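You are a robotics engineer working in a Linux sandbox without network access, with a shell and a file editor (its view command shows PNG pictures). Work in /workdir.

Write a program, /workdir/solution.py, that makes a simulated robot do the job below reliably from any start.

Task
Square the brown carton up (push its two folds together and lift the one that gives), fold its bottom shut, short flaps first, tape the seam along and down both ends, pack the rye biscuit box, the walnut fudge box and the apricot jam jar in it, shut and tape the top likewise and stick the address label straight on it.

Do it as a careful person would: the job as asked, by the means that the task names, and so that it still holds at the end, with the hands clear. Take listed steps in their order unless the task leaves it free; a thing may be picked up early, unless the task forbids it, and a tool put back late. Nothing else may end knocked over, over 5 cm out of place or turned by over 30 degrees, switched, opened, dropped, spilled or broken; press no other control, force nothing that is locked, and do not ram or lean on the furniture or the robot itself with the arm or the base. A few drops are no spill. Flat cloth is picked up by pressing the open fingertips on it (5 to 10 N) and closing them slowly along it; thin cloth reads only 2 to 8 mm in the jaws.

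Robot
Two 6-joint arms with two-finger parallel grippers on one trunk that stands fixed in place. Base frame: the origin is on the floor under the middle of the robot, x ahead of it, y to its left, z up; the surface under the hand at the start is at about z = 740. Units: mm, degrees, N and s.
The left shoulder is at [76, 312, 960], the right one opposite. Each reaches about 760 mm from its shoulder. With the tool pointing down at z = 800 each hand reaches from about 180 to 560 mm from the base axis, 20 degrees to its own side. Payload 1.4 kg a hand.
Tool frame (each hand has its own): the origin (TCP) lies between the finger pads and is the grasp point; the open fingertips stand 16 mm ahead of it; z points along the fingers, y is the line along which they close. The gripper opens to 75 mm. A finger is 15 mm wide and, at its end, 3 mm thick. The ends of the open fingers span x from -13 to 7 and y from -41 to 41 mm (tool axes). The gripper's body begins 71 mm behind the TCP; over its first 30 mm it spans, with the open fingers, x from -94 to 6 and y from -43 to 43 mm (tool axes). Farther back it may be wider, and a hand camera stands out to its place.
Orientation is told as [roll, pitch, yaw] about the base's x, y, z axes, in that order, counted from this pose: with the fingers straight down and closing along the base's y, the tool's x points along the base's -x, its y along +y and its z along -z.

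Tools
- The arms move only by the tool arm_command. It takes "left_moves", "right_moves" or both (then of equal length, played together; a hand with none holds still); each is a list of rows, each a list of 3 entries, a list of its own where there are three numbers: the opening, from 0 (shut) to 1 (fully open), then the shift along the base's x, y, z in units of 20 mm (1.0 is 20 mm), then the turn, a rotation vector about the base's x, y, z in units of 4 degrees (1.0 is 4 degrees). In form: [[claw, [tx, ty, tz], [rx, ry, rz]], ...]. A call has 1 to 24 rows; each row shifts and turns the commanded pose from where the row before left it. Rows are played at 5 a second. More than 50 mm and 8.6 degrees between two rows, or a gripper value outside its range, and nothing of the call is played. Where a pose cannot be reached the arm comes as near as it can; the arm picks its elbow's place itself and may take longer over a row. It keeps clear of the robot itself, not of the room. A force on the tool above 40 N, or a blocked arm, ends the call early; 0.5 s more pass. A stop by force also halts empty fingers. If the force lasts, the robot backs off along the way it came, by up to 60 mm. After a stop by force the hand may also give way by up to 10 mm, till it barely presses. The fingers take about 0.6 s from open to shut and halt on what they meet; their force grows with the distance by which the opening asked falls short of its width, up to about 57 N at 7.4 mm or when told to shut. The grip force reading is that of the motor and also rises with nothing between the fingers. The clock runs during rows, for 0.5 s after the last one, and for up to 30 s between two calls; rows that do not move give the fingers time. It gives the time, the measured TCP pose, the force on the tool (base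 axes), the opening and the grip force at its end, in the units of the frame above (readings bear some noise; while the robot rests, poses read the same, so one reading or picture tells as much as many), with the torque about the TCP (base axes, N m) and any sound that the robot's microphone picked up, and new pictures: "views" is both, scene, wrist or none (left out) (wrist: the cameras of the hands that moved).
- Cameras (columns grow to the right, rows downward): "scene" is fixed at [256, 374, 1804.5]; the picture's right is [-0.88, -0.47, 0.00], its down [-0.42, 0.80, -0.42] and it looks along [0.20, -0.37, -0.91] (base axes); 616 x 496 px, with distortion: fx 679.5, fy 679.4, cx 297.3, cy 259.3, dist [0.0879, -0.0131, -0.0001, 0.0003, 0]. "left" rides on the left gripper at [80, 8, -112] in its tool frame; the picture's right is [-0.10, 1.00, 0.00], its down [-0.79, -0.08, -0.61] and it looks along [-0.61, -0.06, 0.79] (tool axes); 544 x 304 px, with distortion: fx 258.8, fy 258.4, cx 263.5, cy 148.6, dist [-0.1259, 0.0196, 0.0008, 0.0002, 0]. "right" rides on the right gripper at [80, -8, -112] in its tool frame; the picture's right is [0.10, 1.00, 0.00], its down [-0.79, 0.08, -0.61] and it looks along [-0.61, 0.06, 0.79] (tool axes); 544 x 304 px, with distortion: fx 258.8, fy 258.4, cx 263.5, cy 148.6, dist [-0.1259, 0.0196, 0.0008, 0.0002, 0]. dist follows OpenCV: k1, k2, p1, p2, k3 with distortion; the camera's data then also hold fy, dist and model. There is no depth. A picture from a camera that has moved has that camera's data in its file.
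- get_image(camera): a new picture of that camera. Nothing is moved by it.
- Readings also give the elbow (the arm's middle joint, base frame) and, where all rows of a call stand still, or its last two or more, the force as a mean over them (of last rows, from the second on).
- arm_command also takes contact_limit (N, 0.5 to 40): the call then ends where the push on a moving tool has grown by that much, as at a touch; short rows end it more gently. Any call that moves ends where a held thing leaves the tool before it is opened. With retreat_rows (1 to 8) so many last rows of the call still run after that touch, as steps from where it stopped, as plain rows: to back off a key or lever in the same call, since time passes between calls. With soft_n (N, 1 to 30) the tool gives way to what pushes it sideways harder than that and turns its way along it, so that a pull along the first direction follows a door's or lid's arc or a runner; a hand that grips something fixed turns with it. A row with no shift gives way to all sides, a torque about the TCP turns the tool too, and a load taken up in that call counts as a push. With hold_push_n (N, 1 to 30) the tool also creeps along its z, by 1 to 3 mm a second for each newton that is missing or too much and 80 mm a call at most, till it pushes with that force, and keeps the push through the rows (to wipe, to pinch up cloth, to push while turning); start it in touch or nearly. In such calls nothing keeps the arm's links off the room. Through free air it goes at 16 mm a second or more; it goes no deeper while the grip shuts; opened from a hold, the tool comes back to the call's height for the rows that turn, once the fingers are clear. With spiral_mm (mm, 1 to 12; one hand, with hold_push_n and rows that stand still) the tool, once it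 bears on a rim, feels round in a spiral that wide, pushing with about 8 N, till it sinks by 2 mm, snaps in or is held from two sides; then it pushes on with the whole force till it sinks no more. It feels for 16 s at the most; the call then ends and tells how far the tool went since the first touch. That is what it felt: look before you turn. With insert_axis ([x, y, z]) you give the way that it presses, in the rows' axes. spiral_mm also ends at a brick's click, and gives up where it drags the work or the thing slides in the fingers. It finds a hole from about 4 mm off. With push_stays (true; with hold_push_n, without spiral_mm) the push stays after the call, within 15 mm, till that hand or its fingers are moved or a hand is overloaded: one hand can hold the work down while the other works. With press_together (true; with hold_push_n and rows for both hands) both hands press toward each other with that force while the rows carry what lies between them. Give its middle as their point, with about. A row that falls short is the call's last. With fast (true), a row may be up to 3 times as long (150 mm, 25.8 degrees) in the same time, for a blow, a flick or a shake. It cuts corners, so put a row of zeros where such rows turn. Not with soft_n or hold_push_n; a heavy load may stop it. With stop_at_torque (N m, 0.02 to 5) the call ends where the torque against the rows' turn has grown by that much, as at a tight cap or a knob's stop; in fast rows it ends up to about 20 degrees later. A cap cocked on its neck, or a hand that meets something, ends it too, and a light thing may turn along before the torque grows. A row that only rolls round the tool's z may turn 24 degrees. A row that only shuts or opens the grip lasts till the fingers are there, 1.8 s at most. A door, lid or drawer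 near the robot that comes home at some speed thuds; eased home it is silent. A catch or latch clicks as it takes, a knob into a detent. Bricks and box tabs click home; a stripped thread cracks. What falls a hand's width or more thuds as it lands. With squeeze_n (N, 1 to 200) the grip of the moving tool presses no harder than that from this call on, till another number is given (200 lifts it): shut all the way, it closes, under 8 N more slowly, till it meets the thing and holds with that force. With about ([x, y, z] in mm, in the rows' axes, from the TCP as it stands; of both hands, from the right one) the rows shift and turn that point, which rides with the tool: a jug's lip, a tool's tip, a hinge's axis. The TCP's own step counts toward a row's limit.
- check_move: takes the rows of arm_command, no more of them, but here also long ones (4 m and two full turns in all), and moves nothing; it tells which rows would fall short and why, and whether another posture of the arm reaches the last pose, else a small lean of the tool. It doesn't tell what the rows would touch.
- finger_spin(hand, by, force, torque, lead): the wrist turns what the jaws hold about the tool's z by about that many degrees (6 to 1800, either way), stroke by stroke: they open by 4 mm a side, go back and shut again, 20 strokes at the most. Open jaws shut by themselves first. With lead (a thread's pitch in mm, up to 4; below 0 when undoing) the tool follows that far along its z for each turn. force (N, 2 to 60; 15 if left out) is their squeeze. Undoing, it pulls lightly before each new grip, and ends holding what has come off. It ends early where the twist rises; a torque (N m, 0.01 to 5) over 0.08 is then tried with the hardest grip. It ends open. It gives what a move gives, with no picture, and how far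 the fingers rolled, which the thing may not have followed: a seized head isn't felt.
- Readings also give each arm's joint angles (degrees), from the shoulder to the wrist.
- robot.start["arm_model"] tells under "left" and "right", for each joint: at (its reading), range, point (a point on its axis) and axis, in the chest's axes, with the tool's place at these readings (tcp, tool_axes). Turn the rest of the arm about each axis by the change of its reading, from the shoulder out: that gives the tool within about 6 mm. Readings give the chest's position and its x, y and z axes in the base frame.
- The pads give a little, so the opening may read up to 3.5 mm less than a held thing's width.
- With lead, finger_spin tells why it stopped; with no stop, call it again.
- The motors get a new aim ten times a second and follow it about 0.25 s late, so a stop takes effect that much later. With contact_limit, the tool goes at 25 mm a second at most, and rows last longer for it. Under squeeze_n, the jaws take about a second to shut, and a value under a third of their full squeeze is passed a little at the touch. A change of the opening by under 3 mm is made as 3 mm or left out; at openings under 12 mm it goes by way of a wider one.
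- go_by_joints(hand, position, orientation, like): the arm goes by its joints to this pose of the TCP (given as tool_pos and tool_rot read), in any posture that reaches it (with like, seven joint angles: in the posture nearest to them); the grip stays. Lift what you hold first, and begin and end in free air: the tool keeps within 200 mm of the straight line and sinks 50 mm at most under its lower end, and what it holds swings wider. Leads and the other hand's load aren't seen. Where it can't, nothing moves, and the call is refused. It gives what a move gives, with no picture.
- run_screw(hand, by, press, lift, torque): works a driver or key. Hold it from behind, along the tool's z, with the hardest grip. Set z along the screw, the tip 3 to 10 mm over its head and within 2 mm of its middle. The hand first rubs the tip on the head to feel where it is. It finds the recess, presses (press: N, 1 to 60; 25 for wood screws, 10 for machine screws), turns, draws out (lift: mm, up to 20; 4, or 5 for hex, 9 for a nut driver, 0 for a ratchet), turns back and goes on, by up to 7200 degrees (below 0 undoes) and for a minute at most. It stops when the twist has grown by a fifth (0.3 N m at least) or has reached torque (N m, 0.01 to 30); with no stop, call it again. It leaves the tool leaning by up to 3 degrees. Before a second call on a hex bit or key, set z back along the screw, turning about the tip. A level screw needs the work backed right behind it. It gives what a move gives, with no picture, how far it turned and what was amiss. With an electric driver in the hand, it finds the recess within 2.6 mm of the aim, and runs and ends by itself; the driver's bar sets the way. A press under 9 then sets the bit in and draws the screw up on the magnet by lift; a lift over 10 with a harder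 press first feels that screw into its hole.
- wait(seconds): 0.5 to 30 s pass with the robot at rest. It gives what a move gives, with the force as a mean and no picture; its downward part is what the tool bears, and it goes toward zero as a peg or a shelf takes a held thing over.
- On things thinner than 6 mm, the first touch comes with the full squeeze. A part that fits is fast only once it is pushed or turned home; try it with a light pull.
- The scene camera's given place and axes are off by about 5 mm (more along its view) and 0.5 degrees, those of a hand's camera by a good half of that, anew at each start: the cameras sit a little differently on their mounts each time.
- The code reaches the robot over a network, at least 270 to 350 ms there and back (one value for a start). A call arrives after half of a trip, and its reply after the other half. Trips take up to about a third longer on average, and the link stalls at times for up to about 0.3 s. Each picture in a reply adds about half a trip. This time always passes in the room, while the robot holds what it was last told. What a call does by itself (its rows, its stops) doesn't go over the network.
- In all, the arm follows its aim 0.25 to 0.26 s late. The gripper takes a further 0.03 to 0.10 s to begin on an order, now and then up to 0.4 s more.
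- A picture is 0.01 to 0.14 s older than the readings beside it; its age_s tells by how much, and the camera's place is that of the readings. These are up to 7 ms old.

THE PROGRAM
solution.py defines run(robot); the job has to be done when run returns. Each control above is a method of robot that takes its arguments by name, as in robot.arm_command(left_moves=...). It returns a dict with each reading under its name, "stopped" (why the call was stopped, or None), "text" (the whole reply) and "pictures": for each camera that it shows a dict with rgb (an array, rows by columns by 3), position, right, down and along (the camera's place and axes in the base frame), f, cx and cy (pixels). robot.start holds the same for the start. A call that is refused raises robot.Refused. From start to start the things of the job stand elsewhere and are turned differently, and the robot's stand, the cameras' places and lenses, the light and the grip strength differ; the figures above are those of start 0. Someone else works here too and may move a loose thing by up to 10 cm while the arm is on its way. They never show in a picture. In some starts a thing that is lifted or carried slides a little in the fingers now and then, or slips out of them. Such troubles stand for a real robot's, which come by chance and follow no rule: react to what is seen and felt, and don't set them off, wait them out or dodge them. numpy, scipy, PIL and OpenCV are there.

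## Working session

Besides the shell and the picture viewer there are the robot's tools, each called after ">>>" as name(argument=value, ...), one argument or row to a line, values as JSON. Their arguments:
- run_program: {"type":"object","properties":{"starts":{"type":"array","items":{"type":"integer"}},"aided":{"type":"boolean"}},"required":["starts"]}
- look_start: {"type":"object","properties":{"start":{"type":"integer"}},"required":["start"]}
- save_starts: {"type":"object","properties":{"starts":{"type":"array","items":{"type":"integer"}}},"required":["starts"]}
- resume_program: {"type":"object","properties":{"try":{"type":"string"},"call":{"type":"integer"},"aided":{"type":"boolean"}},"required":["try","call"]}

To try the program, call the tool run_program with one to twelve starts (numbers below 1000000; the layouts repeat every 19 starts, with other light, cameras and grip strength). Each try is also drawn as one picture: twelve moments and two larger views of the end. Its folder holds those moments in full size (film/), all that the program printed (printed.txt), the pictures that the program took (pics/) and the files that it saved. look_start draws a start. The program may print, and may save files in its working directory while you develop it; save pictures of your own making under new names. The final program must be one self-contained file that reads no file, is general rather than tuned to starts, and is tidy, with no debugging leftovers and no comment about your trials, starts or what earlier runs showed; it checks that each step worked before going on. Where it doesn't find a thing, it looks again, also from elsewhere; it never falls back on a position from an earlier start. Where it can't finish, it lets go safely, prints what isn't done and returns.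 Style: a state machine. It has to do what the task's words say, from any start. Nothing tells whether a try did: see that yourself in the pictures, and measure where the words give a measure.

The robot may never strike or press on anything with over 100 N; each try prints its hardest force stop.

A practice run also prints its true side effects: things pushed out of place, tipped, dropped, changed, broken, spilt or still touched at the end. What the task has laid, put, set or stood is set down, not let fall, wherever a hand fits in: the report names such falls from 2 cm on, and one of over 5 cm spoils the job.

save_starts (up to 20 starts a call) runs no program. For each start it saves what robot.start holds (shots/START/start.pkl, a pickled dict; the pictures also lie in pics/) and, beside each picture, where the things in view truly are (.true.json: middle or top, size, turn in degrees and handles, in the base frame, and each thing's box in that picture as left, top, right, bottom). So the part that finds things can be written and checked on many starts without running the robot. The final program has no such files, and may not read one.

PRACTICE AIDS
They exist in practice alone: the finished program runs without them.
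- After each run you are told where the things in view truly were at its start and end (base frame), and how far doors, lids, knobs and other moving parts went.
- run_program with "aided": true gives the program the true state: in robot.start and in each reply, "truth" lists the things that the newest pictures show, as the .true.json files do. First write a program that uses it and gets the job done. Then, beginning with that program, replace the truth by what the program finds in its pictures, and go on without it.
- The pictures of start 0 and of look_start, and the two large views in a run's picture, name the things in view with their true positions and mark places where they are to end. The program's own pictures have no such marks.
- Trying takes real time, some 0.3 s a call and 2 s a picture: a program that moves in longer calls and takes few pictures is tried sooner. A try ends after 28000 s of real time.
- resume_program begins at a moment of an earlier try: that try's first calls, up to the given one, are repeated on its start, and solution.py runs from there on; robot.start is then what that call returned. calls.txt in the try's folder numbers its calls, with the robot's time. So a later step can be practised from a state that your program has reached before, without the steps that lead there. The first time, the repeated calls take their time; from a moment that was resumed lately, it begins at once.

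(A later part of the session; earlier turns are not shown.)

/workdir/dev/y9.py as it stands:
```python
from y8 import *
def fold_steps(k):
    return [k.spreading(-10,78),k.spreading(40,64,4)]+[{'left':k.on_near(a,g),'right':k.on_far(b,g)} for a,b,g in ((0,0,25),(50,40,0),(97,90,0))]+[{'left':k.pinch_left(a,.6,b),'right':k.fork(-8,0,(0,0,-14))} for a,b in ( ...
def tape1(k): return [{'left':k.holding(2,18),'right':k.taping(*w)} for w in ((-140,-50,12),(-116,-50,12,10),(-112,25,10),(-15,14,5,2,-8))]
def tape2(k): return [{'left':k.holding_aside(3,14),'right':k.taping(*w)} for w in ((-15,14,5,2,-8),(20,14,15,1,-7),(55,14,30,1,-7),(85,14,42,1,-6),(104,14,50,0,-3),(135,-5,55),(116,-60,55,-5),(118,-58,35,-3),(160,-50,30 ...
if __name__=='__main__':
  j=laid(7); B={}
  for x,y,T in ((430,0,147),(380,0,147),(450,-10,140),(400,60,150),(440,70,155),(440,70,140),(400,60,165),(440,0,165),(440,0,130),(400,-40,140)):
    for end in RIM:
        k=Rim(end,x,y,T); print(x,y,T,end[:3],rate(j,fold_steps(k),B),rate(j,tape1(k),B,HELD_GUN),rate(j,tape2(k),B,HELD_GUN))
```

```bash
cd /workdir; cat dev/harness.py dev/fake.py dev/dry.py; cat solution.py
```

```text
"""development only: runs src/* with truth logging, a watchdog and saved states"""
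import sys,os,signal,pickle,time,types,json,traceback,glob,numpy as np
np.set_printoptions(precision=1,suppress=True,linewidth=220)
FILES=('a_arms.py','b_eyes.py','c_poses.py','d_job.py')
def load(folder=None):
    m=types.ModuleType('prog'); sys.modules['prog']=m
    src=''.join(open('/workdir/src/'+f).read() for f in FILES); f=os.path.abspath('prog.py') if folder else '/workdir/v/prog.py'; open(f,'w').write(src)
    exec(compile(src,f,'exec'),m.__dict__); return m
def I(v): return '('+','.join('-' if np.isnan(x) else str(int(round(x))) for x in v)+')'
class Spy:
    def __init__(s,r): s.r=r; s.start=r.start; s.Refused=r.Refused; s.n=0; s.T={}; s.fresh=set(); s.last=r.start; s.log=[]; s.take(r.start)
    def take(s,x):
        if 'left_tool_pos' in x: s.last=x
        if x.get('truth'):
            for t in x['truth']: s.T[t['name'].replace('brown carton ','')]=t
            s.fresh={t['name'].replace('brown carton ','') for t in x['truth']}
        return x
    def __getattr__(s,k):
        f=getattr(s.r,k)
        def g(**kw):
            if s.n>3000: raise SystemExit
            x=f(**kw); s.n+=1
            odd=[l for l in x['text'].split('\n') if l and not l.startswith(('time_s','left_','right_','chest','stops so far')) and 'joints allow' not in l and not l.startswith('heard: rip')]
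            if k!='get_image' and (odd or x['stopped']): print(f'   [{s.n}]',[l[:110] for l in odd])
            return s.take(x)
        return g
def watchdog(t):
    def boom(*a): traceback.print_stack(a[1]); print('WATCHDOG'); sys.stdout.flush(); os._exit(1)
    try: signal.signal(signal.SIGVTALRM,boom); signal.setitimer(signal.ITIMER_VIRTUAL,t)
    except Exception as e: print('no watchdog',e)
NAMES={'flat carton':'brown carton','gun':'red tape gun','feeder':'label feeder'}
def true_state(P,T,fresh,name):
    """what the world's state of that name should be"""
    nan=np.nan; now=lambda k:T[k]['now'] if k in fresh else nan
    if name in P.RIM:
        F=[f'{x} {name} flap' for x in (('left','right','back','front') if name=='bottom' else ('right','left','back','front'))]
        ang=[T[k]['now'] for k in ('left wall','right wall') if k in fresh]+[180-T[k]['now'] for k in ('back wall',) if k in fresh]
        if 'brown carton' not in fresh: return np.full(8,nan)
        c=T['brown carton']; sk=(ang[0]-90 if ang else 0)*(1 if name=='bottom' else -1); seam=(c['yaw']+180)%360 if name=='bottom' else c['yaw']%360
        m=np.array(c['centre'])+P.seam_axes(seam)@[P.sin(sk),P.cos(sk),0]*76
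        return np.array([*m[:2],seam,sk if ang else nan,*map(now,F)])
    k='brown carton' if 'carton' in name else NAMES.get(name,name)
    if k not in T: return np.full(5 if name=='lying carton' else 3,nan)
    o=[*T[k]['centre'][:2],T[k]['yaw']]
    return np.array(o+[now('right wall'),now('back bottom flap')] if name=='lying carton' else o)
class Dev:
    """a job with the truth printed beside what it believes"""
    def __init__(s,robot,resume=None,cpu=400):
        watchdog(cpu); s.P=P=load('.'); s.r=r=Spy(robot); s.t0=time.time(); s.views=[]
        if resume:
            d=pickle.load(open(glob.glob(f'/workdir/runs/{resume[0]}*/state_{resume[1]}.pkl')[0],'rb')); s.j=j=d['job']; r.n=d['n']; r.T=d['T']; j.arms.robot=r
        else: s.j=j=P.Job(r)
        look,shoot,observe=P.Job.look,P.World.shoot,P.World.observe; s.seen=[]
        def looked(j,name,spread,views,*a,**k):
            s.seen=[]; before=j.world[name]; ok=look(j,name,spread,views,*a,**k); t=true_state(P,r.T,s.fresh,name); e=j.world[name]-t
            if len(t)==3: e[2]=P.wrap(e[2],180)*(name!=P.JAR)
            print(f' [{r.n}] look {name[:7]} {"ok" if ok else "NO"} true{I(t)} err{I(e)}',*s.seen[:6]); s.fresh=set(); s.views.append((r.n,name,spread,before,j.world[name],t,[s.pack(v) for v in views])); return ok
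        def shot(w,c): v=shoot(w,c); s.fresh|=r.fresh; return v
        def observed(w,v,names,trial=False,**k):
            o=observe(w,v,names,trial,**k)
            if not trial: s.seen.append(v.camera[0]+'%d/%d'%o[names[0]])
            return o
        s.fresh=set(); P.Job.look,P.World.shoot,P.World.observe=looked,shot,observed
    @staticmethod
    def pack(v): return (v.camera,dict(position=v.told.p,right=v.told.R[:,0],down=v.told.R[:,1],along=v.told.R[:,2],f=v.K[0,0],fy=v.K[1,1],cx=v.K[0,2],cy=v.K[1,2],dist=v.dist,rgb=v.rgb),{h:tuple(x) for h,x in v.readings.items()})
    def keep(s):
        a=s.j.arms; reply=a.reply; a.robot=None; a.reply={k:v for k,v in reply.items() if k not in('pictures','truth')}
        try: pickle.dump(dict(job=s.j,n=s.r.n,T=s.r.T),open(f'state_{s.r.n}.pkl','wb'))
        finally: a.robot=s.r; a.reply=reply
    def tell(s,tag='',name=None):
        """the true state from a new scene picture"""
        j=s.j; P=s.P; r=s.r; r.get_image(camera='scene'); name=name or [k for k in j.world.things if k in P.RIM or 'carton' in k][0]
        o=f' [{r.n}] {tag} true{I(true_state(P,r.T,r.fresh,name))}'
        if name in P.RIM:
            k=j.rim(); o+=''.join(f' {h[0]}{I((j.arms.pose(h).p-k.middle)@k.axes)}F{I(j.arms.force(h)@k.axes)}' for h in P.HANDS)
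        print(o)
    def run(s,until=(),most=60):
        j=s.j; P=s.P
        try:
            for _ in range(most):
                if j.state=='done' or j.state in until or (j.state,j.end) in until: break
                st=j.state; j.step(); s.keep()
                if st=='survey': print(' survey',*[k[:2]+I(j.world[k]-true_state(P,s.r.T,(),k))[:-1].rsplit(',',1)[0]+')' for k in j.world.things])
                print(f'== {s.r.n} {j.state} {j.end[:3]} ({time.time()-s.t0:.0f}s)')
        except P.Trouble as e: print('TROUBLE',j.state,repr(e)[:200],traceback.extract_tb(e.__traceback__)[-3:][0].line[:70]); s.tell()
        finally: pickle.dump(s.views,open('views.pkl','wb'))
"""a robot that does as told, for dry runs"""
import pickle,numpy as np
from scipy.spatial.transform import Rotation as Rot
class Fake:
    class Refused(Exception): pass
    def __init__(s,n,pic=None):
        s.start=pickle.load(open(f'/workdir/shots/{n}/start.pkl','rb')); s.r=dict(s.start); s.r['text']=''; s.pic=pic; s.rows=0; s.calls=0; s.hook=None
    def arm_command(s,**kw):
        s.r=dict(s.r); s.calls+=1; n=max(len(kw.get(h+'_moves',[])) for h in ('left','right')); assert 1<=n<=24
        for i in range(n):
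            for h in ('left','right'):
                if h+'_moves' not in kw: continue
                g,t,w=kw[h+'_moves'][i]; assert 0<=g<=1 and np.linalg.norm(t)<=2.5 and np.linalg.norm(w)<=2.15,(g,t,w)
                s.r[h+'_tool_pos']=np.array(s.r[h+'_tool_pos'])+20*np.array(t); s.r[h+'_finger_gap']=75*g
                s.r[h+'_tool_rot']=(Rot.from_rotvec(np.radians(4*np.array(w)))*Rot.from_euler('xyz',s.r[h+'_tool_rot'],degrees=True)).as_euler('xyz',degrees=True)
            s.rows+=1
            if s.hook: s.hook(s.r)
        return s.r
    def wait(s,seconds): return s.r
    def get_image(s,camera): return {'pictures':{camera:s.start['pictures'][camera]}}
from y8 import *
# dry run of the moves with the truth for eyes
def dry(n,until,verbose=False):
    j=laid(n); r=j.arms.robot; j.parks={h:j.choose_park(h) for h in HANDS}; j.settled=True; j.state='square'; j.park(*HANDS); out=[]
    j.look=lambda *a,**k:True; j.shots=lambda *a:[]; j.world.shoot=lambda c:None; j.arms.gap=lambda h:max(r.r[h+'_finger_gap'],2.5); w=[None]
    def hook(x):
        A=j.arms; old=A.reply; A.reply=x; st={h:A.pose(h) for h in HANDS}; A.reply=old; B={k:b for k,b in things(j).items() if 'carton' not in k and k not in RIM and not (k=='gun' and 'gun' in j.state)}
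        ld=A.load['right']; s,c=rate(j,[st],B,ld); A.load['right']=ld; w[0]=[min(w[0][0],(s[0],*s[2:],r.rows)),min(w[0][1],(c[0],*c[2:],r.rows))]
    r.hook=hook
    for _ in range(40):
        if j.state=='done' or j.state in until: break
        st=j.state; w[0]=[(99,),(99,)]; t=time.time()
        try: j.step()
        except Trouble as e: out.append(f'{st} TROUBLE {e}'); break
        if verbose or w[0][0][0]<2 or w[0][1][0]<3: out.append(f'{st}:{w[0][0]}{w[0][1]}')
    return j,out
if __name__=='__main__':
    for n in eval(sys.argv[1]):
        j,o=dry(n,sys.argv[2:]); print(n,j.place,j.arms.robot.rows,*o)
import sys; sys.path.insert(0,'/workdir/dev')
from harness import *
def run(robot):
    watchdog(120); P=load(); r=Spy(robot); j=P.Job(r); t=time.time()
    try: j.survey()
    finally:
        pickle.dump(([(v.camera,dict(position=v.told.p,right=v.told.R[:,0],down=v.told.R[:,1],along=v.told.R[:,2],f=v.K[0,0],fy=v.K[1,1],cx=v.K[0,2],cy=v.K[1,2],dist=v.dist,rgb=v.rgb),{h:tuple(x) for h,x in v.readings.items()}) for v in j.views],r.T),open('views.pkl','wb'))
        print(len(j.views),'%.0f s real, %.0f cpu'%(time.time()-t,time.process_time()))
```

```bash
cd /workdir; cat dev/y8.py; cat dev/y1.py; cat dev/y10.py; cat dev/z.py
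```

```text
from y1 import *
PART=['tip']*2+['fing']*14+['body']*9+['neck']*3+['stalk']*3+['cam']
def rate(j,steps,blocks,load=()):
    """least slack and clearance, with the part"""
    A=j.arms; A.load['right']=load; worst=[(99,)]*2
    for i,st in enumerate(steps):
        for h,p in st.items():
            q,s=solve(h,p.p,p.R); o=st.get(OTHER[h],Pose(vec(250,-560*SIDE[h],955),DOWN,1))
            m,r=balls(h,q,p.grip,A.load[h]); m2,r2=balls(OTHER[h],solve(OTHER[h],o.p,o.R)[0],o.grip,A.load[OTHER[h]])
            c={'arm':(norm(m[0][:,None]-m2[0])-r2).min(1)-r,'body':distances(m[0],BODY)-r,'table':np.where(np.arange(len(r))<6,99,m[0][:,2]-740-r)}
            for k,b in blocks.items(): c[k]=distances(m[0],b)-r
            names=PART+['gun']*len(A.load[h])+['wrist']*3+['fore']*7+['upper']*7
            worst[0]=min(worst[0],(round(s),i,h[0],int(np.minimum(q-LIMITS[:,0],LIMITS[:,1]-q).argmin())+1))
            for k,v in c.items(): worst[1]=min(worst[1],(round(v.min()),i,h[0],names[v.argmin()],k[:6]))
    A.load['right']=(); return worst
def things(j,*but): return {**{k:MODELS[k](*j.world[k]) for k in j.world.things if k not in but},'leaflet':j.world.fixed}
if __name__=='__main__':
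  for n in range(19):
    j=laid(n); W=j.world; x,y,yaw=W['flat carton']; B=things(j,'flat carton'); s=Sleeve(x,y,yaw); S=np.clip(y+100-40,0,150)
    st=[s.squeezed(a,f) for a,f in ((2,0),(2,12),(10,12),(22,6),(45,3))]+[{'left':s.left(S-100,6),'right':s.astride(90,S)},{'right':s.astride(135,S,8)}]
    H=s.origin+s.v*(15-53)+s.u*(S+13)+Z*153
    print(n,W['flat carton'],rate(j,st,B),'|',rate(j,[{'right':flap_pinch(H,yaw+90,45,1)},{'right':flap_pinch(H-Z*35-s.v*16,yaw+90,45,1)},{'right':flap_pinch(H-Z*12-s.v*39,yaw+90,45,1)}],B),H)
import sys; sys.path.insert(0,'/workdir/dev')
from harness import *; from fake import Fake
import cv2
P=load(); globals().update({k:v for k,v in P.__dict__.items() if not k.startswith('__')})
N={'flat carton':'brown carton','gun':'red tape gun','feeder':'label feeder',RYE:RYE,FUDGE:FUDGE,JAR:JAR}
def views(n,run='088'):
    V,T=pickle.load(open(f'/workdir/runs/{run}_start{n}/views.pkl','rb'))
    return [View(c,p,{h:Pose(*x) for h,x in r.items()}) for c,p,r in V],T
def err(W,T,k):
    if k not in W.things: return 'none'
    if N[k] not in T: return W[k]
    e=W[k]-vec(*T[N[k]]['centre'][:2],T[N[k]]['yaw']); e[2]=wrap(e[2],180)*(k!=JAR); return e
if __name__=='__main__':
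    rows=[]
    for n in (1,7,14,15,17):
        Vs,T=views(n); v=Vs[0]; W=World(Arms(Fake(n))); W.aim(v); print(n,v.white,v.eye)
        ims=[v.rgb]+[np.repeat((v.like(s)*255).astype(np.uint8)[...,None],3,2) for s in ('card','yellow','jar','white')]
        rows.append(np.hstack([cv2.resize(i,(370,298),interpolation=cv2.INTER_AREA) for i in ims]))
    cv2.imwrite('/workdir/v/a.png',np.vstack(rows)[...,::-1])
def draw(W,v,names,at=None,w=60,size=300):
    W.aim(v); B=[b for k in names for b in MODELS[k](*W[k])]; v.hidden+=W.blocks(*names); own,pl,n,outer=v.outline(B)
    uv=v.project(points_on(B,own,pl)) if len(own) else np.zeros((0,2)); c=v.project(np.mean([b.mid for b in B],0) if at is None else at); k=size/2/w
    im=cv2.warpAffine(v.rgb,np.array([[k,0,size/2-k*c[0]],[0,k,size/2-k*c[1]]]),(size,size),flags=cv2.INTER_CUBIC)
    for p in uv: cv2.circle(im,tuple(int(x) for x in np.rint((p-c)*k+size/2)),1,(0,255,0),-1)
    return im
def save(ims,cols=4):
    ims=ims+[ims[0]*0]*(-len(ims)%cols); cv2.imwrite('/workdir/v/a.png',np.vstack([np.hstack(ims[i:i+cols]) for i in range(0,len(ims),cols)])[...,::-1])
def laid(n,job=False):
    D=pickle.load(open('/workdir/dev/lay.pkl','rb'))[n]; j=Job(Fake(n)); W=j.world
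    for k in N: W.put(k,D[k],(1,1,1))
    W.fixed=standing(LEAFLET)(*D['leaflet']); j.leaflet=D['leaflet']; return j
from y9 import *
import itertools
def cache():
    C={}
    for x,y,T in itertools.product(range(370,471,20),range(-40,101,20),range(140,166,5)):
        P_=[];R_=[];I=[];own=(99,)
        for end in RIM:
            k=Rim(end,x,y,T)
            for nm,st,load in (('fold',fold_steps(k),()),('t1',tape1(k),HELD_GUN),('t2',tape2(k),HELD_GUN)):
                r=rate(j,st,{},load); own=min(own,(r[0][0]*2,end[:3],nm,*r[0][1:]),(r[1][0],end[:3],nm,*r[1][1:]),key=lambda t:t[0])
                for i,s in enumerate(st):
                    for h,p in s.items():
                        m,rr=balls(h,solve(h,p.p,p.R)[0],p.grip,load if h=='right' else ()); P_.append(m[0]); R_.append(rr); I+=[(end[:3],nm,i,h[0],b) for b in PART+['gun']*len(load if h=='right' else ())+['wrist']*3+['fore']*7+['upper']*7]
        C[x,y,T]=(own,np.vstack(P_).astype(np.float32),np.concatenate(R_))
    return C,I
j=laid(7)
try: C,I=pickle.load(open('/tmp/C.pkl','rb'))
except Exception: C,I=cache(); pickle.dump((C,I),open('/tmp/C.pkl','wb'))
for n in range(19):
    j=laid(n); B=things(j,'flat carton'); res=[]
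    for key,(own,pts,r) in C.items():
        if own[0]<-25: continue
        k=Rim('top',*key); w=own
        foot=np.array([k.at(s,o,-90) for s in (-105,-50,0,50,105) for o in (-80,80)]+[k.at(s,0,-90) for s in (-105,105)])
        for nm,b in B.items():
            near=distances(pts,b[:1]+b[-1:])-r; w=min(w,(round(near.min()),nm[:4],*I[near.argmin()]),(round(distances(foot,b).min()-10),nm[:4],'foot'),key=lambda t:t[0])
        res.append((w[0],key,w[1:]))
    res.sort(key=lambda t:-t[0]); print(n,j.leaflet[:2],j.world['feeder'][:2],*res[:2])
import sys,glob,cv2,numpy as np
from cam import *
# zoomed crops of the last scene pictures round a point
run=sorted(glob.glob('/workdir/runs/*_start*'))[-1] if sys.argv[1]=='last' else glob.glob(f'/workdir/runs/{sys.argv[1]}*')[0]
idx=eval('np.s_[%s]'%sys.argv[2]); P=np.array(eval(sys.argv[3]),float); w=int(sys.argv[4]) if len(sys.argv)>4 else 110; cols=int(sys.argv[5]) if len(sys.argv)>5 else 3
F=sorted(glob.glob(run+'/pics/*scene.png'))[idx]; T=[]
for f in F:
    c=Cam.load(f); u,v=c.proj(P); k=200/w
    im=cv2.warpAffine(c.rgb,np.array([[k,0,200-k*u],[0,k,200-k*v]]),(400,400),flags=cv2.INTER_CUBIC); cv2.putText(im,f.split('/')[-1][:3],(4,14),0,.5,(255,255,0)); T.append(im)
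while len(T)%cols: T.append(T[0]*0)
Image.fromarray(np.vstack([np.hstack(T[i:i+cols]) for i in range(0,len(T),cols)])).save('/workdir/v/a.png')
```

```bash
cd /workdir; ls runs | tail -50 | tr '\n' ' '; ls runs/081*; ls runs/068*; cat dev/turn.py; cat dev/gun.py
```

```text
046_start7 047_start7 048_start7 049_start7 050_start7 051_start7 052_start7 053_start7 054_start7 055_start7 056_start7 057_start7 058_start7 059_start7 060_start7 061_start7 062_start7 063_start7 064_start7 065_start7 066_start7 067_start7 068_start7 069_start7 070_start7 071_start7 072_start7 073_start7 074_start7 075_start7 076_start7 077_start7 078_start7 079_start7 080_start7 081_start7 082_start7 083_start7 084_start7 085_start2 085_start7 086_start2 086_start7 087_start2 087_start7 088_start1 088_start14 088_start15 088_start17 088_start7 calls.txt
film
film.png
log.jsonl
pics
printed.txt
solution.py
calls.txt
film
film.png
log.jsonl
pics
printed.txt
solution.py
from gun import *
GAP=54
def clamp1(h,c,pitch,half,par,yaw=0):
    s=SIDE[h]; g=np.radians(par[0]); Q=rot(Z,yaw)@rot(Y,pitch+par[1])
    R=Q@frame(V(np.sin(g),-s*np.cos(g),0),y=-s*Z)
    return (c+Q@V(0,s*half,0)-R@V(5,0,16),R,GAP/75)
def choose(h,way):
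    r=[(min(margin(h,*clamp1(h,c,p,half,(g,p0),yaw)[:2]) for c,p,half,yaw in way),g,p0) for g in range(10,55,5) for p0 in range(-20,80,5)]
    r.sort(reverse=True); return r
if __name__=='__main__':
    for c0 in (V(351,-128,845),V(400,-50,845)):
      for yaw in (0,30):
        c1=V(400,-50,925)
        way=[(c0,0,140,0),(c0,0,94,0),(c1,0,94,0),(c1,45,94,0),(c1,90,94,0),(V(420,-40,866),90,94,yaw),(V(420,-40,866),90,130,yaw)]
        for h in HANDS: print(c0,yaw,h,[(round(a),b,c) for a,b,c in choose(h,way)[:6]])
from lib import *
D=rpy(0,0,0)
def G(t,al):
    a=np.radians(al); gx=-t*np.sin(a)-Z*np.cos(a); gz=np.cross(Z,t); return np.c_[gx,np.cross(gz,gx),gz]
def tool(t,P,al): g=G(t,al); return P+g@V(-175,33.5,-5),g@rot(Z,180)@D
def lookat(h,eye,target,roll=0):
    """tool pose that puts the hand camera at eye looking at target"""
    s=SIDE[h]; cp=V(80,8*s,-112); al=V(-.61,-.06*s,.79); al/=np.linalg.norm(al); rt=V(-.1*s,1,0); rt-=al*(rt@al); rt/=np.linalg.norm(rt); C=np.c_[rt,np.cross(al,rt),al]
    d=V(*target)-eye; d/=np.linalg.norm(d); best=None
    for r in range(0,360,10):
        x=np.cross(d,Z+.01); x=rot(d,r)@x/np.linalg.norm(x); R=np.c_[x,np.cross(d,x),d]@C.T; p=eye-R@cp
        m=min(margin(h,p,R),15)+ (p[2]-eye[2])*.05
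        if best is None or m>best[0]: best=(m,p,R)
    return best[1:]
def pics(run='last',n=6,cols=2,scale=1.0):
    import glob
    from sheet import sheet
    run=sorted(glob.glob('/workdir/runs/*'))[-1] if run=='last' else glob.glob(f'/workdir/runs/{run}*')[0]
    sheet(sorted(glob.glob(run+'/pics/*.png'))[-n:],'/workdir/v/a.png',cols,scale)
```

```bash
cd /workdir; for r in 056 068 072 073; do echo "=== $r"; cat runs/${r}_start7/solution.py | cut -c1-260; done
```

```text
=== 056
import sys; sys.path.insert(0,'/workdir/dev')
from col import *
def run(robot):
    b=Bot(robot); b.verb=200
    C,a,d,T=where(b); C[2]=922
    RH=frame(dirn(T+180,42),y=d); Hd=lambda z,s=75:tip(C+a*s+Z*z,RH,1)
    b.by('right',Z*10-d*12,v=8); b.by('right',-a*40,v=10); b.by('right',-Z*18,v=6); b.go(left=(b.pos('left')+Z*10+a*10,None,0),v=8); b.go(left=(Hd(14,80)[0]+d*22,RH,0),v=10); b.go(left=Hd(14,80),v=6); b.go(left=Hd(-6),v=5); b.show(); where(b)
    b.by('right',Z*60-d*40); b.swing(right=(V(300,-472,880),D,.7)); C,a,d,T=where(b); C[2]=922
    b.mv('right',V(300,-472,768),v=12); b.jaw('right',0)
    c=V(424,-447,0); b.by('right',V(0,0,20),v=10)
    b.path(right=[(c+rot(Z,x)@(V(300,-472,788)-c),rot(Z,x)@D) for x in range(0,56,5)]); b.by('right',V(0,0,-20),v=6); b.jaw('right',.7); b.by('right',V(0,0,90)); b.img(); g=b.T['red tape gun']
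    Rg=rot(Z,g['yaw']); o=V(*g['centre'])+Rg@V(141.5,-50.5,0)
    R=Rg@rot(Z,-180)@D; p=o+Rg@V(-175,33.5,-5)
    b.path(right=[(p+V(0,0,90),Rg@rot(Z,x)@D) for x in (-60,-120,-180)],w=8)
    b.mv('right',p,v=12); b.jaw('right',0); b.by('right',V(0,0,170),v=15)
    W=tool(a,C-a*150+Z*30,0); b.swing(right=W); b.img('left'); b.show(); print(where(b),b.T['red tape gun'],b.last['right_tool_rot'],to_rpy(W[1]))
=== 068
import sys; sys.path.insert(0,'/workdir/dev')
from col import *
def run(robot):
    b=Bot(robot); b.verb=200
    C,a,d,T=where(b); C[2]=0; b.sync('right'); F=18
    def rep(tag):
        b.img(); c=V(*b.T['brown carton']['centre']); M=np.c_[np.cross(Z,d),d,Z]
        if 'inside' in b.fresh: u=(V(*b.T['inside']['top'])-c)@M; u='%.0f'%np.degrees(np.arctan2(u[0],-u[2]))+I(u)
        else: u=''
        print(b.n,tag,I(b.F('left')@M),I(b.F('right')@M),'span %.0f'%((b.pos('left')-b.pos('right'))@d),I((c-C)@M),u)
    C1=V(420,10,0); a1=az(150); d1=rot(Z,-90)@a1
    for G0,zh,G1,k in ((C+a*45+Z*860,945,C1-a1*29+Z*886,-1),(C1+a1*8+Z*843,900,C1+Z*836,-1)):
        up=lambda G,z:V(G[0],G[1],z)
        b.swing(**pivot(G0+Z*100,d,40,0)); b.go(**pivot(G0,d,25,0),v=15); e={h:b.cmd[h][0]-b.pos(h) for h in HANDS}
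        E=lambda *x:{h:(w[0]+e[h],*w[1:]) for h,w in pivot(*x).items()}
        b.go(**E(G0,d,0,0),v=6); b.go(**E(G0,d,0,F),v=5,w=2); rep('grip')
        b.go(**E(up(G0,zh),d,0,F,.45),v=6); rep('up'); C,a,d=C1,a1,d1
        b.go(**E(up(G1+a*30,zh),d,0,F,.45),v=10); rep('moved')
        b.go(**E(G1,d,0,F),v=6); rep('down')
        b.go(**E(G1,d,0,0),v=8); b.go(**E(G1,d,25,0),v=8); rep('off')
    b.go(**E(up(G1,980),d,40,0)); b.img(); b.angles()
=== 072
import sys; sys.path.insert(0,'/workdir/dev')
from col import *
def inside(b):
    t=b.T['inside']; return V(*t['top'][:2],848),az(t['yaw'])
def run(robot):
    b=Bot(robot); b.verb=300; h='left'; b.strict=False
    def rep(tag,nm):
        b.img(); C,a=inside(b); M=np.c_[a,rot(Z,-90)@a,Z]; t=b.T[nm]; C0=C*[1,1,0]
        print(b.n,tag,'tcp',I((b.pos(h)-C0)@M),'e',I((b.pos(h)-b.cmd[h][0])@M),'F',I(b.F(h)@M),'g %.0f'%b.gap(h),'thing',I((V(*t['centre'])-C0)@M),t['yaw'],t['tilt'],nm in b.fresh,'box',I(C),b.T['inside']['yaw'])
    for nm,L,o,tl in (('rye biscuit box',115,27,12),('walnut fudge box',105,-37,-12),('apricot jam jar',20,0,0)):
        for k in range(3):
            b.img(); C,a=inside(b); t=b.T[nm]; y=t['yaw']+180 if tl else -10; P=80 if tl else 52
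            p,R=pickpose(t['centre'],y,P,L/2-15,768 if tl else 772)
            b.swing(left=(p+Z*90,R,1)); e=b.cmd[h][0]-b.pos(h); b.mv(h,p+e+Z*40,v=15); e=b.cmd[h][0]-b.pos(h); b.mv(h,p+e,v=10)
            b.jaw(h,0,squeeze_n=30); b.by(h,Z*100,v=15)
            if b.gap(h)>40 and not b.last['stopped']: break
            print('lost',b.last['text'][-400:]); b.jaw(h,1); b.swing(left=(V(330,400,960),D,1))
        b.mv(h,V(*p[:2],975),frame(dirn(y,min(P,74)),y=az(y+90)))
        W=((-5,985,72,0),(-5,950,78,0),(-8,900,80,.3),(-12,860,80,.6),(-16,820,80,1),(-16,784,80,1)) if tl else [(s,z,P,0) for s,z in ((-30,975),(-35,910),(-45,870),(-58,835),(-62,810),(-62,782))]
        W=[inpose(C,a,s,o*k,z,pit,tl*k) for s,z,pit,k in W]
        b.swing(left=W[0]); e=(b.cmd[h][0]-b.pos(h)); W=[(p+e,R) for p,R in W]
        if tl: b.path(left=W,v=12)
        else:
            for w in W: b.go(left=w,v=10); rep('',nm)
        b.mv(h,g=(b.gap(h)+10)/75,hold=3); rep('open',nm)
        b.path(left=W[::-1],v=15)
        b.swing(left=(V(330,400,960),D,1)); rep('out',nm); b.angles()
    b.wait(.5)
=== 073
import sys; sys.path.insert(0,'/workdir/dev')
from col import *
def inside(b):
    t=b.T['inside']; return V(*t['top'][:2],848),az(t['yaw'])
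def run(robot):
    b=Bot(robot); b.verb=300; h='left'; print(b.T['rye biscuit box']['centre'],b.T['walnut fudge box']['centre'])
    def rep(tag,nm):
        b.img(); C,a=inside(b); M=np.c_[a,rot(Z,-90)@a,Z]; t=b.T[nm]; C0=C*[1,1,0]
        print(b.n,tag,'tcp',I((b.pos(h)-C0)@M),'e',I((b.pos(h)-b.cmd[h][0])@M),'F',I(b.F(h)@M),'g %.0f'%b.gap(h),'thing',I((V(*t['centre'])-C0)@M),t['yaw'],t['tilt'],nm in b.fresh,'box',I(C),b.T['inside']['yaw'])
    for nm,L,o,tl in (('apricot jam jar',20,-6,0),):
        for k in range(3):
            b.img(); C,a=inside(b); t=b.T[nm]; y=t['yaw']+180 if tl else -10; P=80 if tl else 54
            p,R=pickpose(t['centre'],y,P,L/2-15,768 if tl else 772)
            b.swing(left=(p+Z*90,R,1)); e=b.cmd[h][0]-b.pos(h); b.mv(h,p+e+Z*40,v=15); e=b.cmd[h][0]-b.pos(h); b.mv(h,p+e,v=10)
            b.jaw(h,0,squeeze_n=30); b.by(h,Z*100,v=15)
            if b.gap(h)>40 and not b.last['stopped']: break
            print('lost',b.last['text'][-400:]); b.jaw(h,1); b.swing(left=(V(330,400,960),D,1))
        b.mv(h,V(*p[:2],975),frame(dirn(y,min(P,74)),y=az(y+90)))
        W=((-5,985,72,0),(-5,950,78,0),(-8,900,80,.3),(-12,860,80,.6),(-16,820,80,1),(-16,784,80,1)) if tl else ((-40,975,60,1),(-42,930,60,1),(-62,905,60,1),(-64,860,59,1),(-64,820,55,1),(-64,781,53,1))
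        W=[inpose(C,a,s,o*k,z,pit,tl*k) for s,z,pit,k in W]
        b.swing(left=W[0]); e=(b.cmd[h][0]-b.pos(h)); W=[(p+e,R) for p,R in W]
        if tl: b.path(left=W,v=12)
        else:
            for w in W: b.go(left=w,v=10); rep('',nm)
        b.mv(h,g=(b.gap(h)+10)/75,hold=3); rep('open',nm)
        b.path(left=W[::-1],v=15)
        b.swing(left=(V(330,400,960),D,1)); rep('out',nm); b.angles()
    b.wait(.5)
```

```bash
cd /workdir; for r in 076 078 080 081; do echo "=== $r"; cat runs/${r}_start7/solution.py | cut -c1-260; done; cat runs/081_start7/printed.txt | cut -c1-200
```

```text
=== 076
import sys; sys.path.insert(0,'/workdir/dev')
from fold import *
def run(robot):
    b=Bot(robot); b.verb=200
    def see():
        b.img(); t=b.T['brown carton']; a=az(t['yaw']); return Box(V(*t['centre'][:2],848)+76*az(t['yaw']-90),t['yaw'])
    def rep(tag):
        n=see(); print(b.n,tag,*[I((b.pos(h)-k.C)@k.M)+'F'+I(b.F(h)@k.M) for h in HANDS],'box',I((n.C-k.C)@k.M),n.T-k.T,end=''); b.angles()
    k=see(); b.swing(**spread(k,1,-10,120)); b.go(**spread(k,1,-10,78),v=12); b.go(**spread(k,1,0,75),v=10); b.go(**spread(k,1,20,72,3.5),v=10); b.go(**spread(k,1,40,64,4),v=10); rep('spread')
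    b.go(**spread(k,1,-5,75),v=15); b.go(**spread(k,1,-5,125)); rep('spread')
    k=see(); L=pN(k,0,35); R=pF(k,0,25)
    b.swing(left=(L[0]+Z*70,L[1],0),right=(R[0]+Z*90,R[1],1)); b.go(left=L,right=R,v=15); rep('pre')
    b.go(left=pN(k,0,0),right=pF(k,0,0),v=6)
    for W in (((12,12),(25,25),(35,32)),((50,40),(65,48),(80,55),(97,62)),((97,75),(97,90))):
        b.path(left=[pN(k,A,0) for A,_ in W],right=[pF(k,B,0) for _,B in W],v=8); rep(str(W[-1]))
    b.go(left=pN(k,95,0,r=42),right=pFork(k,-6,10,(0,0,-5)),v=6); rep('fork')
    L=pN(k,90,25,r=20,ff=0); b.go(left=L,right=pFork(k,-8,0,(0,0,-12)),v=8); rep('fork2')
    L2=pL(k,-10,30); b.path(left=[(k.at(140,20,60),L[1]),(k.at(150,110,80),L2[1]),L2],v=20); rep('preL')
    b.go(left=pL(k,0,0),v=6)
    for W in ((12,25),(40,55),(70,90)):
        b.path(left=[pL(k,A,0) for A in W],right=[pFork(k,-8,0,(0,3*np.cos(np.radians(W[-1])),-12))],v=8); rep('L%d'%W[-1])
    b.go(left=pL(k,90,0,F=(0,0,-13)),v=6); rep('anchor')
    R=pR(k,-10,30); b.path(right=[pFork(k,40),(k.at(-10,-60,115),RF(k,0,55)),(k.at(0,-135,100),R[1],0),R],v=20); rep('preR')
    b.go(right=pR(k,0,0),v=6)
    for W in ((12,25),(40,55),(70,90)):
        b.path(right=[pR(k,A,0) for A in W],left=[pL(k,90,0,F=(0,-3*np.cos(np.radians(W[-1])),-13))],v=8); rep('R%d'%W[-1])
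    b.go(right=pR(k,90,0,F=(0,0,-6)),v=6)
    b.path(left=[pL(k,60,0,ff=0),pL(k,35,12,ff=0),pHold(k,75,o=15,s=90),pHold(k,45,o=5)],v=15); rep('prehold')
    b.path(left=[pHold(k,20,8),pHold(k,2,16)],v=8); rep('hold')
    b.by('right',Z*70-k.d*40); b.swing(right=(V(330,-400,960),D,1)); rep('held'); b.img('left'); b.wait(.5)
=== 078
import sys; sys.path.insert(0,'/workdir/dev')
from fold import *
def run(robot):
    b=Bot(robot); b.verb=200
    def see():
        b.img(); t=b.T['brown carton']; a=az(t['yaw']); return Box(V(*t['centre'][:2],848)+76*az(t['yaw']-90),t['yaw'])
    def rep(tag):
        n=see(); print(b.n,tag,*[I((b.pos(h)-k.C)@k.M)+'F'+I(b.F(h)@k.M) for h in HANDS],'box',I((n.C-k.C)@k.M),n.T-k.T,*[f"{c}{b.T[x+' top flap']['now']:.0f}" for c,x in zip('NFLR',('right','left','back','front')) if x+' top flap' in b.fresh])
        if np.linalg.norm(n.C-k.C)>28: raise SystemExit
    k=see(); L=pN(k,0,30); R=pF(k,0,22); S=Follow(b)
    b.swing(left=(L[0]+Z*80,pN(k,60)[1],0),right=(R[0]+Z*90,R[1],1)); S.path(left=[L],right=[R],v=15); rep('pre')
    S.path(left=[pN(k,0,0)],right=[pF(k,0,0)],v=6)
    for W in (((7,7),(14,14)),((22,22),(30,30)),((40,35),(50,40)),((65,48),(80,55),(97,62)),((97,75),(97,90))):
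        S.path(left=[pN(k,A,0) for A,_ in W],right=[pF(k,B,0) for _,B in W],v=8); rep(str(W[-1]))
    S.path(left=[pN(k,95,0,r=40)],right=[pFork(k,-6,10,(0,0,-6))],v=6); rep('fork')
    L=pN(k,90,25,r=15,ff=0); b.go(left=L,right=pFork(k,-8,0,(0,0,-14)),v=8); rep('fork2')
    L2=pL(k,-13,25); b.path(left=[(k.at(150,20,60),L[1]),(k.at(160,120,80),L2[1]),L2],v=20); rep('preL'); S=Follow(b)
    S.path(left=[pL(k,-13,0)],v=6)
    for W in ((0,12),(25,40),(55,70),(90,)):
        b.go(right=pFork(k,-8,0,(0,3*np.cos(np.radians(W[-1])),-14))); S.path(left=[pL(k,A,0) for A in W],v=8); rep('L%d'%W[-1])
    b.go(left=pL(k,90,0,F=(0,0,-13)),v=6); rep('anchor'); k=see()
    R=pR(k,-12,25); b.path(right=[pFork(k,40),(k.at(-10,-60,115),RF(k,0,55)),(k.at(0,-150,110),pR(k,60)[1],0),R],v=20); rep('preR')
    S.path(right=[pR(k,-12,0)],v=6)
    for W in ((0,12),(25,40),(55,70),(90,)):
        b.go(left=pL(k,90,0,F=(0,-3*np.cos(np.radians(W[-1])),-13))); S.path(right=[pR(k,A,0) for A in W],v=8); rep('R%d'%W[-1])
    b.go(right=pR(k,90,0,F=(0,0,-6)),v=6)
    b.path(left=[pL(k,60,0,ff=0),pL(k,35,12,ff=0),pHold(k,75,o=15,s=90),pHold(k,45,o=5)],v=15); rep('prehold')
    b.path(left=[pHold(k,20,8),pHold(k,2,18)],v=8); rep('hold')
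    b.by('right',Z*90-k.d*40); b.swing(right=(V(330,-400,960),D,1)); rep('held'); b.img('left'); b.wait(.5)
=== 080
import sys; sys.path.insert(0,'/workdir/dev')
from fold import *
def run(robot):
    b=Bot(robot); b.verb=200; E=Dev(b); k=E.k; rep=E.rep; pit=30; S=Follow(b)
    P=lambda A,**kw:pPinch(k,A,pit,**kw)
    sR=lambda A:np.interp(A,[20,45,70,90],[48,35,12,0])
    b.path(left=[(k.at(150,40,70),None,.6),P(-8,back=55,g=.6)],v=20)
    S.path(left=[P(-8,g=.6,dz=0)],v=10); b.jaw('left',0); print(b.gap('left'))
    for W in ((0,10,20),(30,40,46)):
        S.path(left=[P(A) for A in W],v=8,w=4)
    rep('L46')
    R=pR(k,-12,25,s=48); b.path(right=[pFork(k,40),(k.at(0,-70,115),RF(k,0,55)),(k.at(25,-150,110),pR(k,60)[1],0),R],v=20); rep('preR')
    b.path(left=[P(A) for A in (55,62,70)],v=8,w=4); rep('L70')
    b.path(left=[P(A) for A in (55,40)],v=8,w=4); b.jaw('left',.3); b.go(left=P(40,back=40,g=.3),v=20); rep('released')
    k=E.k=E.see(); S=Follow(b)
    L=pL(k,35,25,ff=0)
    b.path(left=[(k.at(130,60,90),L[1],0),(L[0]+k.a*30+Z*15,L[1],0)],v=20); S.path(left=[L],right=[pR(k,-10,15,s=48,ff=0)],v=12); rep('preL')
    S.path(left=[pL(k,38,0,ff=0)],right=[pR(k,-8,0,s=48,ff=0)],v=6); rep('touch')
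    for W in ((50,60),(75,90)):
        S.path(left=[pL(k,A,0,ff=.7) for A in W],right=[pR(k,0,0,s=48,ff=0,F=(0,2,0))],v=8); rep('L%d'%W[-1])
    b.go(left=pL(k,90,0,ff=0,F=(0,0,-20)),v=6); rep('anchor')
    for W in ((0,12),(25,40),(55,70),(88,)):
        b.go(left=pL(k,90,0,ff=0,F=(0,-3*np.cos(np.radians(W[-1])),-20))); S.path(right=[pR(k,A,0,s=sR(A),ff=np.interp(A,[50,90],[1,.5])) for A in W],v=8); rep('R%d'%W[-1])
    b.go(right=pR(k,90,0,s=0,F=(0,0,-6)),v=6); rep('press')
    b.path(left=[pL(k,80,0,ff=0),pHold(k,14,o=8,g=.4),pHold(k,12)],v=8); rep('prehold')
    b.path(left=[pHold(k,2,18)],v=6); rep('hold')
    b.by('right',Z*90-k.d*40); b.swing(right=(V(330,-400,960),D,1)); rep('held'); b.img('left'); b.wait(.5)
=== 081
import sys; sys.path.insert(0,'/workdir/dev')
from fold import *
def run(robot):
    b=Bot(robot); b.verb=200; E=Dev(b); k=E.k; rep=E.rep
    g=b.T['red tape gun']; Rg=rot(Z,g['yaw']); o=V(*g['centre'])+Rg@V(141.5,-50.5,0)
    R=Rg@rot(Z,-180)@D; p=o+Rg@V(-175,33.5,-5)
    b.swing(right=(p+Z*90,R,.7)); b.mv('right',p,v=12); b.jaw('right',0,squeeze_n=200); b.by('right',V(0,0,170),v=15)
    b.swing(right=tool(k.a,k.at(-150,0,30),0)); b.S.update(C=k.C,a=k.a,ge=np.zeros(3),gR=np.eye(3)); g=Gun(b,k.C,k.a); a=k.a; d=k.d; C=k.C
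    g.learn(-140,-45,0); print(g.e@k.M,rv(g.dR)@k.M)
    g.run([(-116,-50,0,0,0),(-116,-50,0,7,0),(-116,-25,0,6,2),(-116,0,0,5,2),(-112,25,0,2,1),(-95,28,0,2,0),(-85,15,0,2,-6),(-50,14,0,2,-8),(-15,14,0,2,-8)])
    b.img('left')
    b.by('left',Z*90+a*10,v=10); b.by('left',a*30+Z*10+d*20); b.sync('left')
    R=frame(U(-Z-d*.7-a*.36),x=a); t=lambda z:tip(C+a*20+d*55+Z*z,R,0)
    b.path(left=[(b.pos('left')+d*50,R,0),t(40)]); e=t(40)[0]-b.pos('left'); print(e)
    b.go(left=(t(8)[0]+e,R),v=8); b.show()
    p,Rr=strained('left',t(3)[0],R,[(-14*Z,C+a*20+d*55)]); b.go(left=(p+e,Rr,0),v=5,w=2); b.show(); g.st('hold2')
    g.run([(20,14,15,1,-7),(55,14,35,1,-7),(85,14,55,1,-6),(104,14,65,0,-3),(135,-5,70),(135,-30,70),(116,-35,70,-4,0),(116,-65,70,-5,0),(116,-62,58,-4,0),(117,-60,48,-3,0),(118,-58,38,-3,0),(120,-56,30,-3,0),(170,-50,30)])
    b.go(right=g.pose(170,60,20)); b.by('left',Z*60+d*40); b.go(right=g.pose(60,90,0,o=-60))
    Rg=rot(Z,54); R=Rg@rot(Z,-180)@D; p=o+Rg@V(-175,33.5,-5)
    b.swing(right=(p+Z*170,R,0)); b.mv('right',p+Z*20,v=15); b.mv('right',p+Z*2,v=6); b.show(); b.jaw('right',.7); b.by('right',Z*120)
    b.swing(right=lookat('right',C-a*200-d*120+Z*60,C-a*100-Z*30),left=lookat('left',C+a*190+d*100+Z*110,C+a*100-Z*30)); b.img('left'); b.img('right'); b.swing(left=(V(330,400,960),D,1),right=(V(330,-400,980),D,1)); b.img(); b.wait(.5)
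state restored
8 learn (-130,-22,-55) al -2 (2,0,1) F (-1,0,-2) (4,1,22) box (-3,-152,0)
10 learn (-141,1,-47) al 1 (0,0,0) F (2,-3,-4) (3,1,21) box (-3,-152,0)
[-8.4 21.8 12.3] [-1.9 -1.7 -1.3]
12 (-116, -50, 0, 0, 0) (-119,-1,-54) al 0 (1,0,0) F (-3,2,-6) (3,2,20) box (-3,-152,0)
  [13] note ['heard: rip']
14 (-116, -50, 0, 7, 0) (-120,1,-54) al 1 (1,0,0) F (-4,-2,-4) (3,2,22) box (-3,-152,0)
  [15] note ['heard: snap, rip']
16 (-116, -25, 0, 6, 2) (-119,4,-26) al 1 (0,0,1) F (-5,1,-6) (4,2,21) box (-3,-152,0)
  [17] note ['heard: rip']
18 (-116, 0, 0, 5, 2) (-116,6,4) al 0 (-1,0,1) F (-5,2,-2) (3,2,22) box (-3,-152,0)
20 (-112, 25, 0, 2, 1) (-98,1,22) al -2 (0,0,1) F (-1,1,-6) (3,2,21) box (-3,-152,0)
22 (-95, 28, 0, 2, 0) (-82,0,23) al -2 (0,0,1) F (-1,0,-4) (3,3,22) box (-3,-152,0)
  [23] note ['heard: rip']
24 (-85, 15, 0, 2, -6) (-74,0,14) al -2 (0,0,1) F (-1,-1,5) (3,2,21) box (-3,-152,0)
  [25] note ['heard: rip']
26 (-50, 14, 0, 2, -8) (-43,3,14) al -1 (1,0,1) F (-3,2,4) (3,3,21) box (-3,-152,0)
  [27] note ['heard: rip']
28 (-15, 14, 0, 2, -8) (-8,3,14) al -1 (0,0,1) F (-2,1,4) (3,4,21) box (-3,-152,0)
[-0.1 -0.1  0.3]
[33]  |l (454,77,871) e(-1,1,2) F(0,0,0) g0 |r (471,-8,1047) e(-8,-5,14) F(2,0,2) g22
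[34]  |l (455,80,862) e(-6,-12,20) F(0,2,16) g0 |r (471,-8,1047) e(-8,-5,14) F(2,0,4) g22
35 hold2 (-6,1,13) al -2 (0,0,1) F (-1,2,4) (1,2,16) box (-2,-153,0)
  [36] note ['heard: rip']
37 (20, 14, 15, 1, -7) (15,4,13) al 16 (0,0,0) F (-2,1,4) (0,2,15) box (-2,-153,0)
  [38] note ['heard: rip, rip']
39 (55, 14, 35, 1, -7) (46,-3,13) al 36 (1,0,-2) F (-1,-2,2) (1,3,16) box (-2,-153,0)
  [40] note ['the left upper arm leant on something, up to 10 N', 'heard: rip']
41 (85, 14, 55, 1, -6) (59,-7,14) al 55 (-2,0,-6) F (-7,-6,3) (0,0,14) box (-2,-153,0)
  [42] note ['the left upper arm leant on something, up to 10 N', 'heard: rip']
43 (104, 14, 65, 0, -3) (77,5,13) al 66 (-2,0,-1) F (-7,-5,0) (0,0,15) box (-2,-153,0)
  [44] note ['the left upper arm leant on something, up to 8 N', 'heard: rip']
45 (135, -5, 70) (111,12,5) al 74 (-1,0,2) F (-5,-1,-1) (0,2,15) box (-2,-153,0)
  [46] note ['the left upper arm leant on something, up to 16 N', 'heard: rip']
47 (135, -30, 70) (118,15,-27) al 72 (-1,0,3) F (-1,-1,-3) (-2,3,17) box (-4,-153,0)
49 (116, -35, 70, -4, 0) (113,23,-35) al 71 (-2,0,5) F (8,1,-6) (-1,2,15) box (-4,-153,0)
  [50] note ["right hand out of reach, approached as far as the arm can: row 4 (row 4: the arm would meet the robot's body; short by 5.0 mm and 0.0 degrees)", 'the right forearm leant on something, up
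51 (116, -65, 70, -5, 0) (113,24,-54) al 71 (-2,0,5) F (5,-1,-1) (-1,3,16) box (-4,-153,0)
  [52] note ['the right forearm leant on something, up to 6 N']
53 (116, -62, 58, -4, 0) (103,32,-56) al 59 (-5,0,2) F (12,1,-7) (-2,1,14) box (-18,-152,0)
55 (117, -60, 48, -3, 0) (103,32,-53) al 49 (-5,0,1) F (9,2,-6) (-1,1,15) box (-18,-152,0)
  [56] note ['heard: snap']
57 (118, -58, 38, -3, 0) (104,29,-50) al 40 (-5,0,1) F (9,2,-6) (-2,1,14) box (-18,-152,0)
59 (120, -56, 30, -3, 0) (106,30,-47) al 33 (-5,0,1) F (10,3,-5) (-2,0,15) box (-18,-152,0)
61 (170, -50, 30) (118,17,-36) al 37 (-4,0,-2) F (-3,-5,-4) (-2,1,15) box (-18,-152,0)
  [62] note ['right hand out of reach, approached as far as the arm can: row 5 (row 5: the arm would meet the other arm; short by 25.0 mm and 2.0 degrees)', 'the left upper arm leant on something, up 
[68]  |l (487,121,904) e(0,-1,2) F(-3,1,-1) g0 |r (424,-527,792) e(9,0,26) F(-1,-1,1) g22
  [71] note ['stopped in row 23 (right hand): the force on the tool passed its limit at 40 N (the readings are from after the stop); the commanded pose is now the measured one']
[71] STOP stopped in row 23 (right hand): the force on the tool passed its limit at 40 N (the readings are from after the stop); the commanded pose is now the m |l (457,89,859) e(0,0,0) F(-3,2,0) g0 |
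```

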